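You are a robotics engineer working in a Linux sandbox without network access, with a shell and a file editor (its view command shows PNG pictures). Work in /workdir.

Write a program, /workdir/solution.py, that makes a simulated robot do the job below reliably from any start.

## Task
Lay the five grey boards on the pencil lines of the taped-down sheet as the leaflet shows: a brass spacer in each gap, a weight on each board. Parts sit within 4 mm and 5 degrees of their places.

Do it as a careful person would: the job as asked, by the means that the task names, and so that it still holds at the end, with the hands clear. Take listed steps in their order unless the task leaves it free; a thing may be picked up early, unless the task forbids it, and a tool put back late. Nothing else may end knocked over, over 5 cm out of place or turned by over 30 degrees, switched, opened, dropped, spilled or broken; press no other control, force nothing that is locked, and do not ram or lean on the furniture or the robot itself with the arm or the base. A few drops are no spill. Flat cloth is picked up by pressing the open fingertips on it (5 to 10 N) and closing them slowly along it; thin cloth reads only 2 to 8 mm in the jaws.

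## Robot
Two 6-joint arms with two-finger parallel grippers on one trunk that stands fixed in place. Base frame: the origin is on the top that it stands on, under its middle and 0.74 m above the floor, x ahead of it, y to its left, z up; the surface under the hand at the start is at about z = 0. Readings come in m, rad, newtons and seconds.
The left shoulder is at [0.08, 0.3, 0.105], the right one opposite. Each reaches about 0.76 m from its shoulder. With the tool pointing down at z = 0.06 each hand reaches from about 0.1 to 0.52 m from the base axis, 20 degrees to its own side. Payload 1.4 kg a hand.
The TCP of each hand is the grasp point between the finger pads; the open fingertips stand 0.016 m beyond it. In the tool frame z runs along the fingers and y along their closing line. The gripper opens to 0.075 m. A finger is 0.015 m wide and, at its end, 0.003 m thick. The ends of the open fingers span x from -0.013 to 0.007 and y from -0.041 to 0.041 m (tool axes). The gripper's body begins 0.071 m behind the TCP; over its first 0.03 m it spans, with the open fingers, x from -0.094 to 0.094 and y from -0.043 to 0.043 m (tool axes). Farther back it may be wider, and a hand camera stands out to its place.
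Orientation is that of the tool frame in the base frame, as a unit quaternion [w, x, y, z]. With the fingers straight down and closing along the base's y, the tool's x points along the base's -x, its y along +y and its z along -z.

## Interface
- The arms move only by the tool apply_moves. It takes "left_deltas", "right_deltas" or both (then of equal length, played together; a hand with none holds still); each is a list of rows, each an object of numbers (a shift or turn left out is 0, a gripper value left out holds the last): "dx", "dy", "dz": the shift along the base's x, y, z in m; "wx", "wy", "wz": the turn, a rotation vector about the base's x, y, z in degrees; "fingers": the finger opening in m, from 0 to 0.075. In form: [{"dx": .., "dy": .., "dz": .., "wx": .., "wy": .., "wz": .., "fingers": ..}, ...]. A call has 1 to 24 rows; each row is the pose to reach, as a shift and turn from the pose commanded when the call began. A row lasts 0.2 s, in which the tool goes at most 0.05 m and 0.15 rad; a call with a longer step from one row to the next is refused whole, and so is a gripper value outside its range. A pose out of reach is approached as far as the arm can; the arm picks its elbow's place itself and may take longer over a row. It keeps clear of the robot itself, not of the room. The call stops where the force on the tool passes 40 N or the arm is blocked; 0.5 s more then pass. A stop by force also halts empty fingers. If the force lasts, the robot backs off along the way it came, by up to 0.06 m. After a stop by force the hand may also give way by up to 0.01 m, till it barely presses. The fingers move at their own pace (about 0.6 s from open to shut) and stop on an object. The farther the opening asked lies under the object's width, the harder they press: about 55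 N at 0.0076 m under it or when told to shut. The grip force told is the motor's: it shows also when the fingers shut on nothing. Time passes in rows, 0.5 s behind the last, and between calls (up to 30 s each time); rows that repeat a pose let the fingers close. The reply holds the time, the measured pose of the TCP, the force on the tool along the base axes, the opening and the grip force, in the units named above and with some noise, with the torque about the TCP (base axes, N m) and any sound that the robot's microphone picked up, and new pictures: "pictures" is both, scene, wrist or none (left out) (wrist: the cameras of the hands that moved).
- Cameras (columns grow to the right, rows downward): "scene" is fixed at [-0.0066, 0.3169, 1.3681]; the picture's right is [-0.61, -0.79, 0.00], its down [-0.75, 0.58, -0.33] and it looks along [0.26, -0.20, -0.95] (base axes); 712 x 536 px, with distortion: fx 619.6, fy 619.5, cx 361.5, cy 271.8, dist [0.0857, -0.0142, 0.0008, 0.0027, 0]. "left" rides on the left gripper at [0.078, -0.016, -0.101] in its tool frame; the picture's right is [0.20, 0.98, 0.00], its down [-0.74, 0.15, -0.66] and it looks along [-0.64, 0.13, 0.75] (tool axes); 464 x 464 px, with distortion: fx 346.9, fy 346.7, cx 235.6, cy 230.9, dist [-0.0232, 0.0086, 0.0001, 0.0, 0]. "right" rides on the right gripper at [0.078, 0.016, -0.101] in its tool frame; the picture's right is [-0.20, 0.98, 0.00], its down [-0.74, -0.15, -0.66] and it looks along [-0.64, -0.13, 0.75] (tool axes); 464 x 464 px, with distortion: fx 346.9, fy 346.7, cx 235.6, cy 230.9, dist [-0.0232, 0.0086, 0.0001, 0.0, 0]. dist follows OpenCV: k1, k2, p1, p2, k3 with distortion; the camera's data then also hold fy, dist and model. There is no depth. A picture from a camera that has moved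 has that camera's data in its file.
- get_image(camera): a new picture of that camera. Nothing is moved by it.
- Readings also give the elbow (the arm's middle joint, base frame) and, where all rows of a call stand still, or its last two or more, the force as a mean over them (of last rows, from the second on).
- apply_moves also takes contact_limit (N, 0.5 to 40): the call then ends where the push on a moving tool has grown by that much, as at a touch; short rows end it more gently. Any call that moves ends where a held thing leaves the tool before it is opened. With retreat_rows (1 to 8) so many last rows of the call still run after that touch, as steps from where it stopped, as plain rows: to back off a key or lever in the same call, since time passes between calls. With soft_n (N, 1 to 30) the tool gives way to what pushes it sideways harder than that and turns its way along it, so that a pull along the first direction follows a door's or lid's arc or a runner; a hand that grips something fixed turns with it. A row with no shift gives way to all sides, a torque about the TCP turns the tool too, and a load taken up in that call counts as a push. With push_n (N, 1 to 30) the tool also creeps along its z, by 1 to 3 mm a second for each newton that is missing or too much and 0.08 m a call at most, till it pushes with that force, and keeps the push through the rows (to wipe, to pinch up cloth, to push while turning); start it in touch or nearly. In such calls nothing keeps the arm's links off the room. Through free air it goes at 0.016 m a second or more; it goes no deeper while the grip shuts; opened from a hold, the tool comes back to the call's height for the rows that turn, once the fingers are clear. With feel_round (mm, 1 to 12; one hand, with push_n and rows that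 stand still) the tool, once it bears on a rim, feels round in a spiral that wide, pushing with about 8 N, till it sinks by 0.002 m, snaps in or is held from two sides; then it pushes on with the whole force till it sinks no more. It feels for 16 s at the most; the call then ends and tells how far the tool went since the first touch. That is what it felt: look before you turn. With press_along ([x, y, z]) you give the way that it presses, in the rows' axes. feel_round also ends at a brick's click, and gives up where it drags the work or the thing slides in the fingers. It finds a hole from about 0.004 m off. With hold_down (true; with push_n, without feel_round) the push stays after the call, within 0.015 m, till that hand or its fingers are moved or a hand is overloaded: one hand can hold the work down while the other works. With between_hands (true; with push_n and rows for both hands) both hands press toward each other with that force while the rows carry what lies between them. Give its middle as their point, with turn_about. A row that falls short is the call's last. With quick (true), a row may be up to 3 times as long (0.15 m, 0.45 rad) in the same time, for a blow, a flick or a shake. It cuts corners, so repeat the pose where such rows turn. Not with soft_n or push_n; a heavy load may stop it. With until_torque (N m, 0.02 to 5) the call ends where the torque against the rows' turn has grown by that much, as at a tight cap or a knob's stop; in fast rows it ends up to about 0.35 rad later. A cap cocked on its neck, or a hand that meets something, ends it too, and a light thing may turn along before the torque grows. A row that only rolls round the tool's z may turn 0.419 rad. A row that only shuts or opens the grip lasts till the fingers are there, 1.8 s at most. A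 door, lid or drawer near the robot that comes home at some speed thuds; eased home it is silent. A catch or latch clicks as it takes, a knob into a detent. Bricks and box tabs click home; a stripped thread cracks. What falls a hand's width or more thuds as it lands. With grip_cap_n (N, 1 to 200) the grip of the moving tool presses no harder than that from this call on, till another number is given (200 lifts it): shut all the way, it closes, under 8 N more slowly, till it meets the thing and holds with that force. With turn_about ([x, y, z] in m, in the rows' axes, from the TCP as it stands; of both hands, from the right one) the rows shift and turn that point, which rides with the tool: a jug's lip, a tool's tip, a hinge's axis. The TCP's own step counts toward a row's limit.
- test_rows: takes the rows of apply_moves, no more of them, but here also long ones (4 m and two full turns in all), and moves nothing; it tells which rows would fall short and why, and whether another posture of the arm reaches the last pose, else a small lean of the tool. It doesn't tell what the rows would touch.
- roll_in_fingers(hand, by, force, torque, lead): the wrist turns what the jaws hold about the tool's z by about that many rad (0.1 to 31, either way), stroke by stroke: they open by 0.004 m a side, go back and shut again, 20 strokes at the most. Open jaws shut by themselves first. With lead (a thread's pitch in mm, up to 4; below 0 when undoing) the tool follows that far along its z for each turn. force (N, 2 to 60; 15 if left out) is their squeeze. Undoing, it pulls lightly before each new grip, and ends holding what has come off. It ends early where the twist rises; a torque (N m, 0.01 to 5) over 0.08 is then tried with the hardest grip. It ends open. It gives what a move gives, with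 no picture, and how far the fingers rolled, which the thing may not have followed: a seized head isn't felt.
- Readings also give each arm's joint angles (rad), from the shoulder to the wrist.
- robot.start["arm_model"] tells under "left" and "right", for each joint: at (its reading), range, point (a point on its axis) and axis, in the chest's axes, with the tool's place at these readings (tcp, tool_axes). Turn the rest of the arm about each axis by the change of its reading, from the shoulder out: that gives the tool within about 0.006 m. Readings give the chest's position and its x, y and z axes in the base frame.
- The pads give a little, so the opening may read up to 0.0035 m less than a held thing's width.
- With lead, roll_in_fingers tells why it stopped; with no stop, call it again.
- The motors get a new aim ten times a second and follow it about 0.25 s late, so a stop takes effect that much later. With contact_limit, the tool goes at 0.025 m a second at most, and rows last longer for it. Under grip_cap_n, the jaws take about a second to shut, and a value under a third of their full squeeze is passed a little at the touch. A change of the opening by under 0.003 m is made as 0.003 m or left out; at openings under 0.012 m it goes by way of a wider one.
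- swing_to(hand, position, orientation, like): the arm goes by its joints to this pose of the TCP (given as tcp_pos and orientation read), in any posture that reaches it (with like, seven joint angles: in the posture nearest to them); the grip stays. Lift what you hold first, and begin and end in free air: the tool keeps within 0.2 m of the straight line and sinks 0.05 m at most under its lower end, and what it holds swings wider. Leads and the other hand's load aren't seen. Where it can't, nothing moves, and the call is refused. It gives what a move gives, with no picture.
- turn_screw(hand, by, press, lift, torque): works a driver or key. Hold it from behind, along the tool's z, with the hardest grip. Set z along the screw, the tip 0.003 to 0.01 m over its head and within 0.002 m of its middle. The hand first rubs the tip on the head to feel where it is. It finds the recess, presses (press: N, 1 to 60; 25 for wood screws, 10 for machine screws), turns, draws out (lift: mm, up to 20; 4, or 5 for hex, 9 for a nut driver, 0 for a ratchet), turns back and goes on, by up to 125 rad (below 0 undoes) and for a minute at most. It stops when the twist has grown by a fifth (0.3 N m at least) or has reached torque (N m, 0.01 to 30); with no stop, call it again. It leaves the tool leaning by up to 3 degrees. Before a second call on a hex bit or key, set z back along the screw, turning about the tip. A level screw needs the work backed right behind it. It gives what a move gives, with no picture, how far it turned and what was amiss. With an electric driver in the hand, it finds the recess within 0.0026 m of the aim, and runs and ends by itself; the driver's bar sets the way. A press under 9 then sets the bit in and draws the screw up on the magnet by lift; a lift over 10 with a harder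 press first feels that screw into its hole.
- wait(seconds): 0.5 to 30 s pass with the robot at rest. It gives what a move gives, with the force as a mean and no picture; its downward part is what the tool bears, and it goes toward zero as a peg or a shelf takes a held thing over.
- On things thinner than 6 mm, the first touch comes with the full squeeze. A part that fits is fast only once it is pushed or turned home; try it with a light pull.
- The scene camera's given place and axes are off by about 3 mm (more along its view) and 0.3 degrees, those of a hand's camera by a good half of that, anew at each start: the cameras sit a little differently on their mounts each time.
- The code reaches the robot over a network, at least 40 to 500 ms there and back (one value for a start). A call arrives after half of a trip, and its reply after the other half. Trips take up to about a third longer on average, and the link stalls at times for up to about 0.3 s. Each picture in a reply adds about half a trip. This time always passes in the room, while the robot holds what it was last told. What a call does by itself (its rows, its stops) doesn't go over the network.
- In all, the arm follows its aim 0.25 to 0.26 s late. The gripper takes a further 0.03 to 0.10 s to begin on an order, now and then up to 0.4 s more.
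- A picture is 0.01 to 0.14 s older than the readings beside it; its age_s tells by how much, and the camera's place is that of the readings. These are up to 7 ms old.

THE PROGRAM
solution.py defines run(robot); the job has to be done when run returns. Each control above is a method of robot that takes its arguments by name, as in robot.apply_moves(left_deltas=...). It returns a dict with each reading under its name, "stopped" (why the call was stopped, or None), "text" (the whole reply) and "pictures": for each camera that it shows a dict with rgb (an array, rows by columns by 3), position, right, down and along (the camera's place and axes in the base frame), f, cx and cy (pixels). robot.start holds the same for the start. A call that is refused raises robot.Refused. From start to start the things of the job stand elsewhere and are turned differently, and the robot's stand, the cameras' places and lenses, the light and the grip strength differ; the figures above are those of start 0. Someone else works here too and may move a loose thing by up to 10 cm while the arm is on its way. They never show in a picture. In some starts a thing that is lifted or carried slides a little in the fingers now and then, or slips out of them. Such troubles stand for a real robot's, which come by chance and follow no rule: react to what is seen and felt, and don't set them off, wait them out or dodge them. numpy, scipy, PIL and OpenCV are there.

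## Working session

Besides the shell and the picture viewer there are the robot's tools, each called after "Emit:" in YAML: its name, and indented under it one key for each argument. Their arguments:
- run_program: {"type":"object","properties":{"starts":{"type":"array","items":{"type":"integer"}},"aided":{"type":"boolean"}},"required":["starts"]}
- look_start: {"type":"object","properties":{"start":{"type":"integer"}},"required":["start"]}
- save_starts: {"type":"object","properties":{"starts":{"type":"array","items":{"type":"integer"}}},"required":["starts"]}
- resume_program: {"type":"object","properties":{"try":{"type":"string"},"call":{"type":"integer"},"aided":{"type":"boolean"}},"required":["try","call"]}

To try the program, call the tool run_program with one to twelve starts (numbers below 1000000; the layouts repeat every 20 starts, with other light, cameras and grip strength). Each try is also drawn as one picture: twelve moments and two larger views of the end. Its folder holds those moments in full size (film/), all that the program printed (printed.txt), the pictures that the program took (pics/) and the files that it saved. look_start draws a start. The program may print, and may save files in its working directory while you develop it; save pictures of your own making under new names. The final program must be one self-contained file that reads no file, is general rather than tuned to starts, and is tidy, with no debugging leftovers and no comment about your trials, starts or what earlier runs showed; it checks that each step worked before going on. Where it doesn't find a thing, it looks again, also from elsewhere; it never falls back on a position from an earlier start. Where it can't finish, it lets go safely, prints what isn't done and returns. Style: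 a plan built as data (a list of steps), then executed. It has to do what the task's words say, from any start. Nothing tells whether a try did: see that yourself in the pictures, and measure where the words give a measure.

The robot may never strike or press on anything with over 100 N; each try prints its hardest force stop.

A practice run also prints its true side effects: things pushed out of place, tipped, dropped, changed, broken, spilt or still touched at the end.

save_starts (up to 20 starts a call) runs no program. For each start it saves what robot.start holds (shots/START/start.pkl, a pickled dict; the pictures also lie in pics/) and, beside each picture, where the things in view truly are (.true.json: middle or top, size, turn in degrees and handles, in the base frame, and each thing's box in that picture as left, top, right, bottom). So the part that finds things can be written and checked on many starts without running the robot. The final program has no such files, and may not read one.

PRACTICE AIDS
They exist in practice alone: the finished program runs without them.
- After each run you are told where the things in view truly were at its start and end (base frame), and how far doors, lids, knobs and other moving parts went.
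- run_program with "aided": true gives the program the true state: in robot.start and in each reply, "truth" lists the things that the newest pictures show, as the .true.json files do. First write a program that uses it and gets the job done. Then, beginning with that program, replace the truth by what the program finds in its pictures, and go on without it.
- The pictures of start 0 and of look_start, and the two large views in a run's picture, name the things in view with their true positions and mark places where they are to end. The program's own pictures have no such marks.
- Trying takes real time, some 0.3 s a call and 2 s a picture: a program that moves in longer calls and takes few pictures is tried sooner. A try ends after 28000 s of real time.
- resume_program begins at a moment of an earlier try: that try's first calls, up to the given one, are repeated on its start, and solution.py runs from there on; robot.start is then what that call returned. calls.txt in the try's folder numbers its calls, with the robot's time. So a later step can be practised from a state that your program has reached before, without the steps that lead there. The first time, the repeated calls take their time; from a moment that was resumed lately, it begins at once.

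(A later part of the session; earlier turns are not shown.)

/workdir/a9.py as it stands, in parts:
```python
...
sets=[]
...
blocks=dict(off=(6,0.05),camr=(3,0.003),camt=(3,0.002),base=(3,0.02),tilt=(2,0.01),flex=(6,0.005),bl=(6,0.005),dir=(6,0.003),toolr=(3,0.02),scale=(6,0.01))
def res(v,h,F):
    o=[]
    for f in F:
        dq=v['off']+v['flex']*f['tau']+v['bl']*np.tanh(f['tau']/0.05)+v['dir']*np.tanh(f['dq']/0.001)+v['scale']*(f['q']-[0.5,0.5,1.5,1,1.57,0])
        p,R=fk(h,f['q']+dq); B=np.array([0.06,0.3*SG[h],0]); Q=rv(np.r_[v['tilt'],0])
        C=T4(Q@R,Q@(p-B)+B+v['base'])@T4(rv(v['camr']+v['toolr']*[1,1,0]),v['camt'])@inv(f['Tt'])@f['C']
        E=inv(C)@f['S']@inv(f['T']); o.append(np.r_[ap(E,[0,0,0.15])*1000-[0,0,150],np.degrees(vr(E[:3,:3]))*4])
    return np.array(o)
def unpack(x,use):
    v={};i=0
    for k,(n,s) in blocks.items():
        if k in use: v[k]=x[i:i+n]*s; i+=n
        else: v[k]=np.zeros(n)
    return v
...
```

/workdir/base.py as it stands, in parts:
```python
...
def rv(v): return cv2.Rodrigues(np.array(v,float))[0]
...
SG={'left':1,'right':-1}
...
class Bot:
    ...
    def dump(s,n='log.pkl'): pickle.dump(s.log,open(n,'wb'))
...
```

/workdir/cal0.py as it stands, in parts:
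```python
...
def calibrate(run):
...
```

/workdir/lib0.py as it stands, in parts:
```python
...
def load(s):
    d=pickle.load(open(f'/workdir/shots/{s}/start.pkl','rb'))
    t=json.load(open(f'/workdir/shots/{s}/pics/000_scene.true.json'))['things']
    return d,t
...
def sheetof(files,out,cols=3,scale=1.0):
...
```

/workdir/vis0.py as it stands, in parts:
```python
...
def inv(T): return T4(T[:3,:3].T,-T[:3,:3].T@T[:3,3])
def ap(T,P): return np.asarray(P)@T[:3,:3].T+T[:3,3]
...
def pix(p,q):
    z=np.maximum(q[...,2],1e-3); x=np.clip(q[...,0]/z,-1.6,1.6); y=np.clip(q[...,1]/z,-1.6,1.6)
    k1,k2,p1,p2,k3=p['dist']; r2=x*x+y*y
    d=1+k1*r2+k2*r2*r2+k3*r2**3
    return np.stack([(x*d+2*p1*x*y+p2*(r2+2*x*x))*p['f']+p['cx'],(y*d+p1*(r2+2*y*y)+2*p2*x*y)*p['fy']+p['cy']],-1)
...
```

View /workdir/v/s.png

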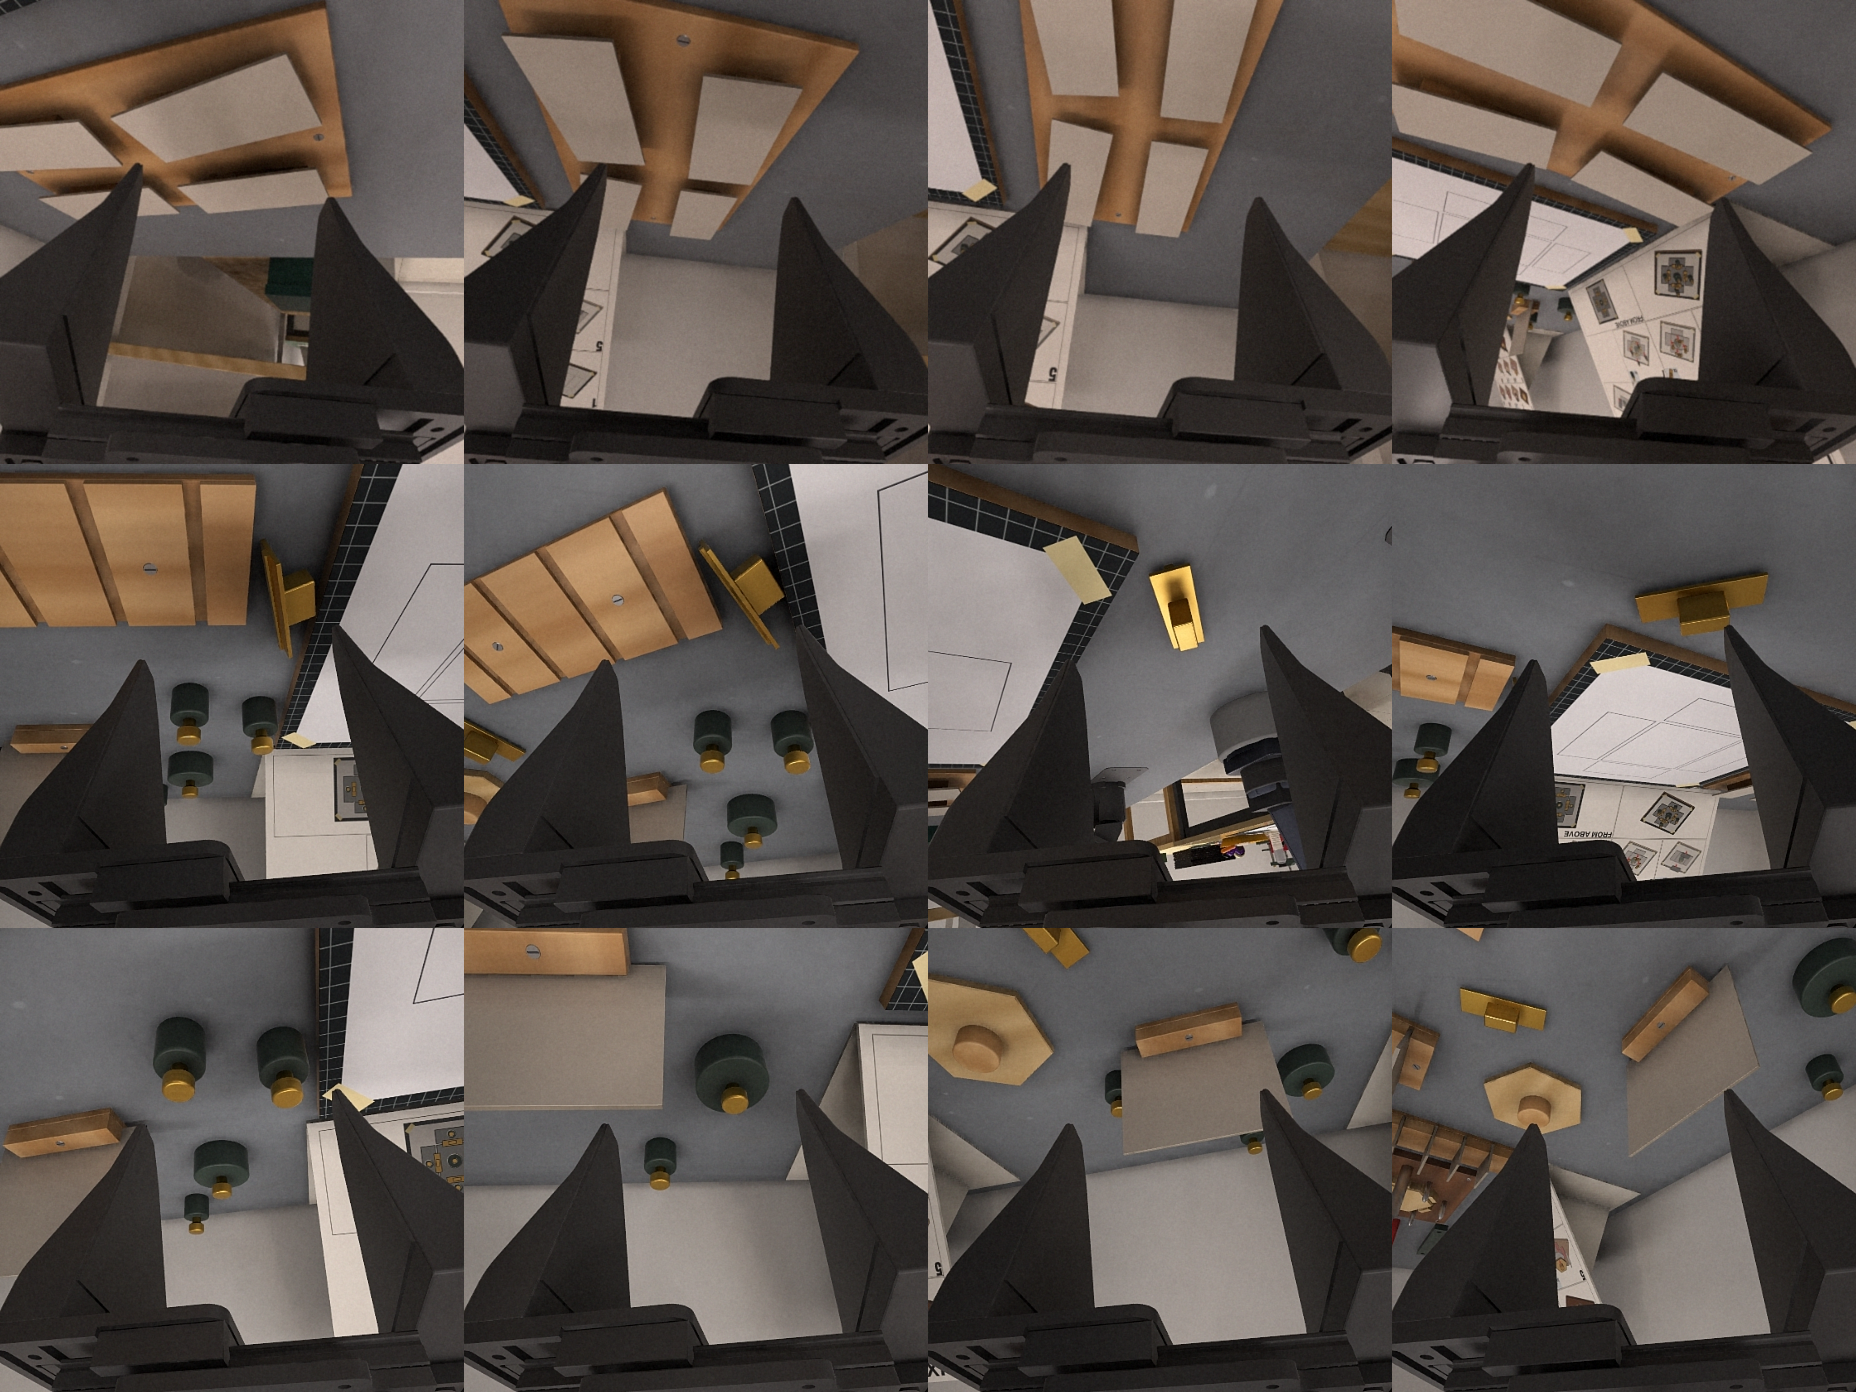

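View /workdir/v/s2.png

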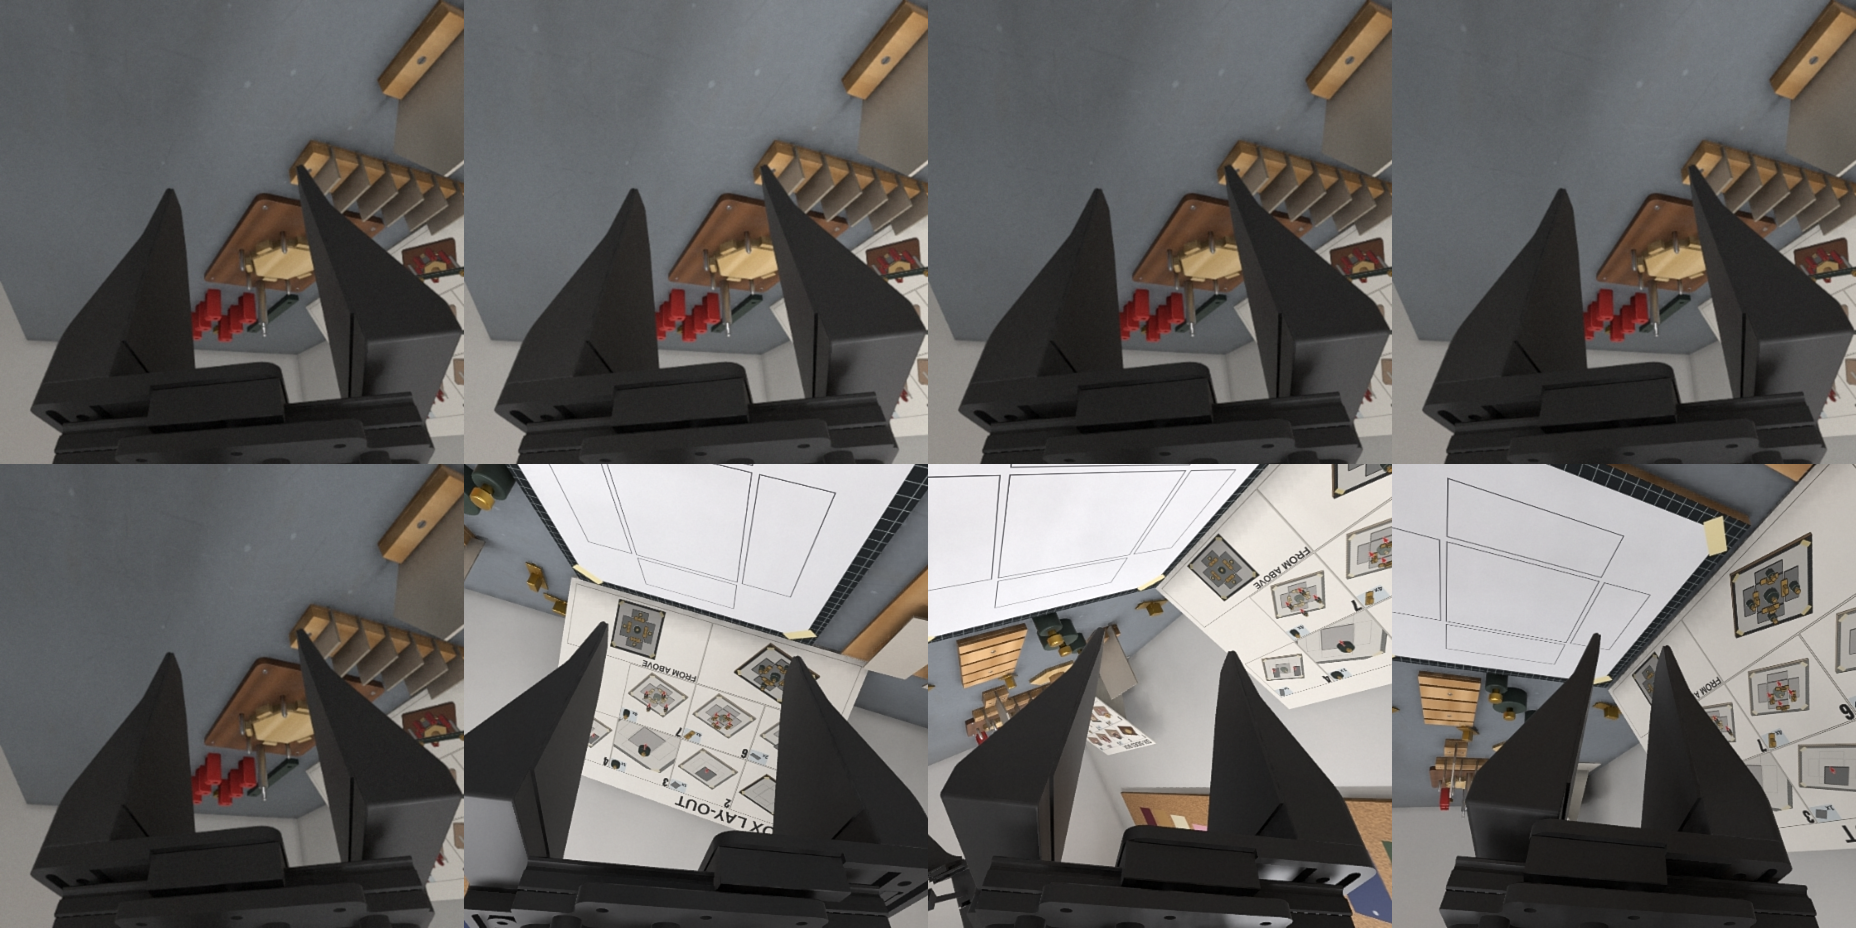

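```bash
cd /workdir && df -h . | tail -1 && python3 -c "import scipy,cv2,numpy,sys;print(scipy.__version__,cv2.__version__,numpy.__version__,sys.version)" && cat > a11.py <<'E'
exec(open('a9.py').read().split("for extra in")[0])
use=B+['tilt','flex','bl','dir']; n=sum(blocks[k][0] for k in use)
out=[]
for run,h,F in sets[:6]:
    o=least_squares(lambda x:np.r_[res(unpack(x,use),h,F).ravel()/0.5,x],np.zeros(n),max_nfev=8); v=unpack(o.x,use)
    M=T4(rv(v['camr']),v['camt'])@inv(F[0]['Tt'])@F[0]['C']
    L=pickle.load(open(f'runs/{run}/log.pkl','rb'))
    pics=[(x['pictures'][h],x[h+'_width']) for t,x in L if t=='cal' and h in x.get('pictures',{})]
    out.append((run,h,M,pics)); print(run,h,M[:3,3],v['camt']*1000,[w for p,w in pics[:4]])
pickle.dump(out,open('v/mounts.pkl','wb'))
print({k:v for k,v in L[5][1].items() if k not in('truth','pictures','text')})
run,h,M,pics=out[0]; p=pics[0][0]
def ray(uv):
    x=cv2.undistortPoints(np.array([[uv]],float),np.array([[p['f'],0,p['cx']],[0,p['fy'],p['cy']],[0,0,1]]),np.array(p['dist']))[0,0]; return M[:3,:3]@np.r_[x,1]
def tri(a,b,s):
    A=np.stack([ray(a),-ray(b)],1); o1=M[:3,3]-[0,s*0.0375,0]; o2=M[:3,3]-[0,s*0.0125,0]
    t=np.linalg.lstsq(A,o2-o1,rcond=None)[0]; return (o1+t[0]*ray(a))*1000
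for n,a,b,s in [('Ltip',(140,158),(204,170),-1),('Lknee',(103,200),(182,210),-1),('Linroot',(50,333),(168,347),-1),('Lslot',(68,306),(177,319),-1),('Rtip',(333,192),(274,182),1),('Rinknee',(321,212),(266,200),1),('Rknee',(367,240),(300,230),1),('Rroot',(448,330),(371,324),1),('Rslot',(398,343),(307,335),1)]:
    print(n,tri(a,b,s))
ims=[]
for run,h,M,pics in out[:2]:
    for k in range(4):
        ims.append((np.percentile(np.stack([p['rgb'] for p,w in pics[k::4]]),75,axis=0)/255)**0.6*255)
from lib0 import sheetof
sheetof([i.astype(np.uint8) for i in ims],'v/s.png',4)
E
python3 a11.py
```

```text
/dev/vda        252G  1.8G   80G   3% /
1.16.1 4.12.0 2.3.5 3.13.15 (main, Aug  5 2026, 12:25:43) [GCC 15.3.0]
006_start9 left [ 0.0772 -0.0168 -0.1033] [-0.6832 -0.6885 -2.1251] [0.0751, 0.05, 0.025, 0.0]
006_start9 right [ 0.0784  0.0155 -0.1026] [ 1.3358  1.2326 -2.394 ] [0.0751, 0.05, 0.025, 0.0]
006_start7 left [ 0.0765 -0.0165 -0.0981] [-1.1987 -0.1101  3.0039] [0.0751, 0.05, 0.0252, 0.0]
006_start7 right [ 0.0786  0.0152 -0.1014] [ 1.4118  0.5278 -0.933 ] [0.0751, 0.05, 0.0252, 0.0]
006_start24 left [ 0.0763 -0.015  -0.0987] [-1.6144  0.9541  2.1678] [0.075, 0.0501, 0.0249, 0.0]
006_start24 right [ 0.0773  0.0157 -0.0998] [0.0525 1.0351 0.3322] [0.075, 0.0501, 0.0249, 0.0]
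{'stopped': None, 't': 15.5, 'left_tcp_pos': [0.2681, 0.1867, 0.2099], 'left_orientation': [0.22, 0.871, 0.396, 0.189], 'left_ft_force': [0.6, 0.4, 0.3], 'left_mean force': [0.94, -0.14, 0.98], 'left_wrist_torque': [-0.04, 0.0, -0.01], 'left_width': 0.075, 'left_gripper_force': 0.1, 'left_joint angles': [0.84, -0.611, 0.0, 2.086, 1.115, 1.791, -1.511], 'left_elbow': [-0.0281, 0.398, 0.3209], 'right_tcp_pos': [0.1617, -0.4826, 0.2014], 'right_orientation': [0.111, 0.494, 0.86, -0.067], 'right_ft_force': [0.8, -0.5, 0.9], 'right_mean force': [0.77, -0.54, 1.11], 'right_wrist_torque': [-0.01, -0.01, -0.04], 'right_width': 0.075, 'right_gripper_force': 0.1, 'right_joint angles': [-1.059, -0.26, 0.0, 1.73, 1.412, 1.571, -0.016], 'right_elbow': [0.0359, -0.2579, 0.3599], "left joints allow a turn about the tool's z of": [0.524, -4.014], 'chest position': [0.0001, -0.0, 0.105], 'chest axes': [[1.0, 0.0, 0.0], [0.0, 1.0, 0.0], [0.0, 0.0, 1.0]], 'cmd': (array([0.2693, 0.1858, 0.2105]), array([[ 0.6147,  0.6032,  0.5082],
       [ 0.772 , -0.5922, -0.2309],
       [ 0.1616,  0.5343, -0.8297]]))}
Ltip [ 4.6324 -1.7031 15.9801]
Lknee [  5.4311  -7.171  -14.1489]
Linroot [  6.2069  -4.7206 -62.3974]
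Lslot [  5.8018  -3.6554 -54.928 ]
Rtip [ 6.0876  1.3674 13.7558]
Rinknee [-5.9929  1.1415 15.5828]
Rknee [  5.2504   8.5553 -12.8022]
Rroot [  2.294   26.0903 -45.5359]
Rslot [  6.4516   3.7265 -54.8754]
```

View /workdir/v/s.png

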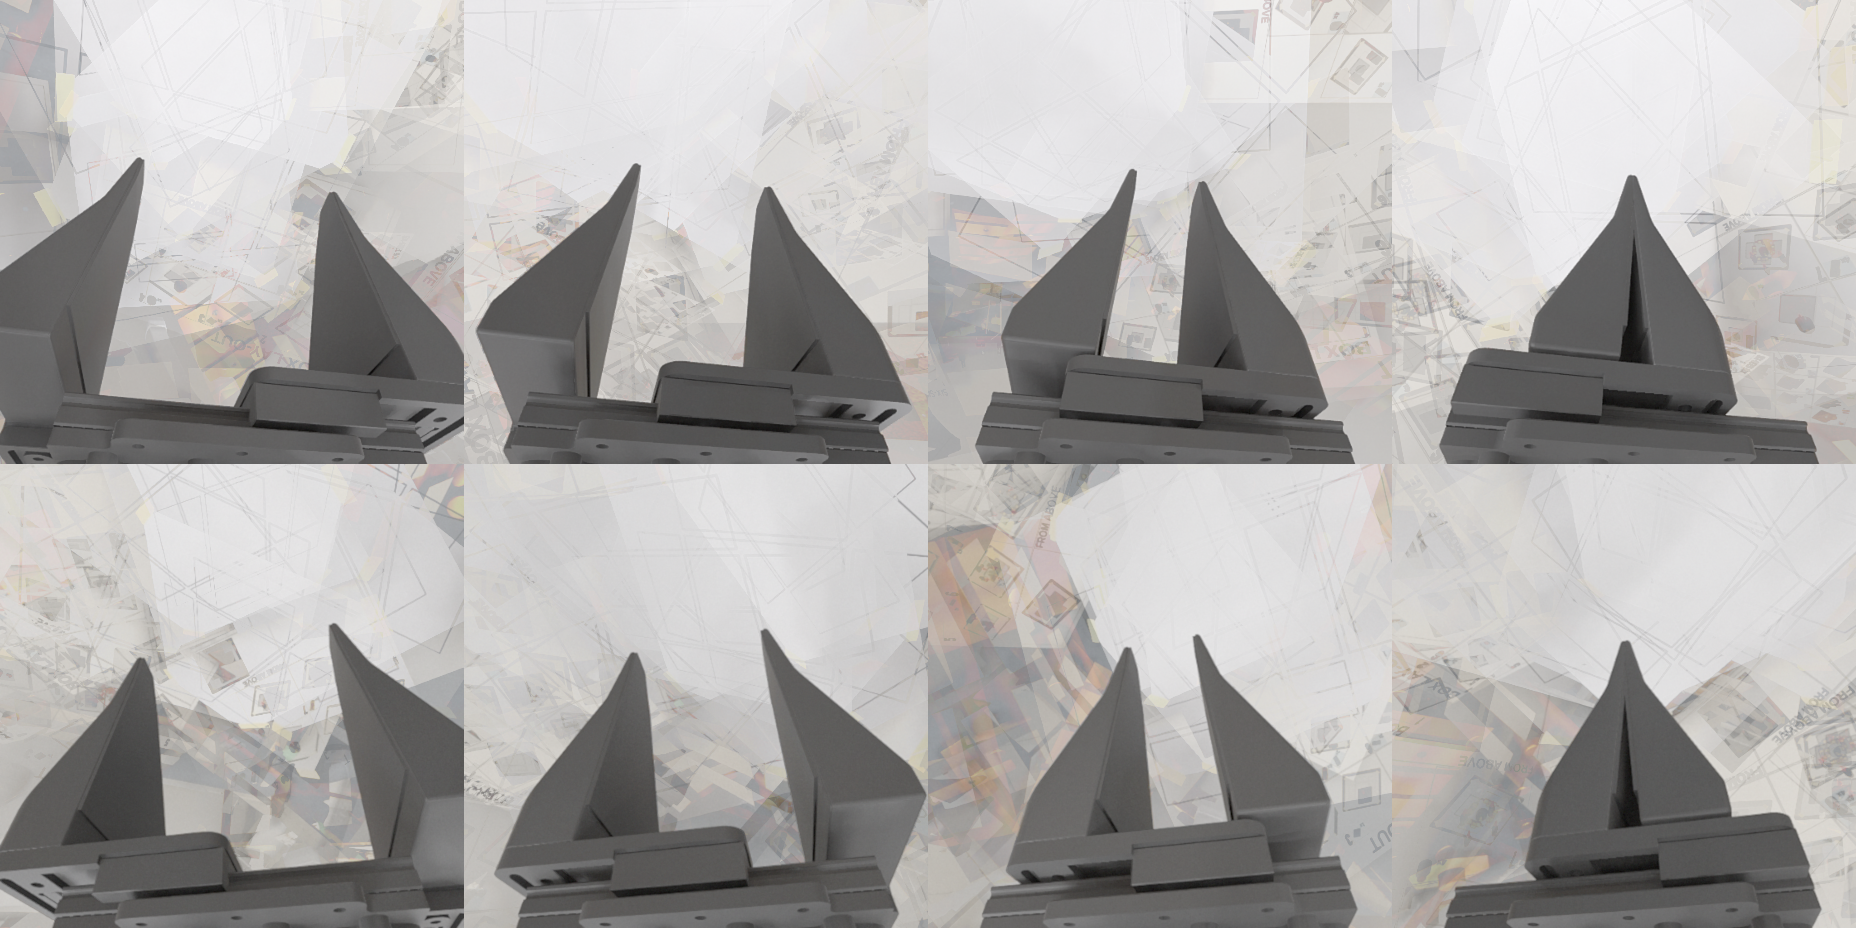

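```bash
cd /workdir && cat > a12.py <<'E'
exec(open('cal0.py').read())
from lib0 import sheetof
out=pickle.load(open('v/mounts.pkl','rb'))
FING=np.array([[16,0,3.2,-7.5,6.5],[-13,0.5,8.5,-24,6.5],[-46,3,27,-62,6],[-66,4,28,-80,7]])/1000
def parts(w,h):
    P=[]
    for s in(-1,1):
        lv=[[[x,s*(w/2+u),z] for u in(u0,u1) for x in(x0,x1)] for z,u0,u1,x0,x1 in FING]
        P+=[np.array(a+b) for a,b in zip(lv,lv[1:])]
    bx=lambda x,y,z:np.array([[a,b,c] for a in x for b in y for c in z])
    s=SG[h]
    P.append(bx((-0.02,0.008),(s*(w/2-0.034),s*(w/2+0.03)),(-0.074,-0.061)))
    P.append(bx((-0.094,0.004),(-0.048,0.048),(-0.1,-0.071)))
    return P
ims=[]
for run,h,M,pics in [out[0],out[3]]:
    for k in range(4):
        im=((np.percentile(np.stack([p['rgb'] for p,w in pics[k::4]]),75,axis=0)/255)**0.6*255).astype(np.uint8)
        for P in parts(pics[k][1],h):
            uv=pix(pics[k][0],ap(inv(M),P)); cv2.polylines(im,[(cv2.convexHull(uv.astype(np.float32))*16).astype(int)],True,(255,0,0),1,cv2.LINE_AA,4)
        ims.append(im)
S,V,x=calibrate('runs/005_start10')
for v in [v for v in V if v['tag']=='grip'][:4]:
    im=((v['p']['rgb']/255)**0.6*255).astype(np.uint8)
    for P in parts(v['wo'],'left'):
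        uv=pix(v['p'],ap(inv(v['C'])@v['other'],P)); cv2.polylines(im,[(cv2.convexHull(uv.astype(np.float32))*16).astype(int)],True,(255,0,0),1,cv2.LINE_AA,4)
    ims.append(im)
sheetof(ims,'v/s.png',4)
E
python3 a12.py
```

```text
(no output)
```

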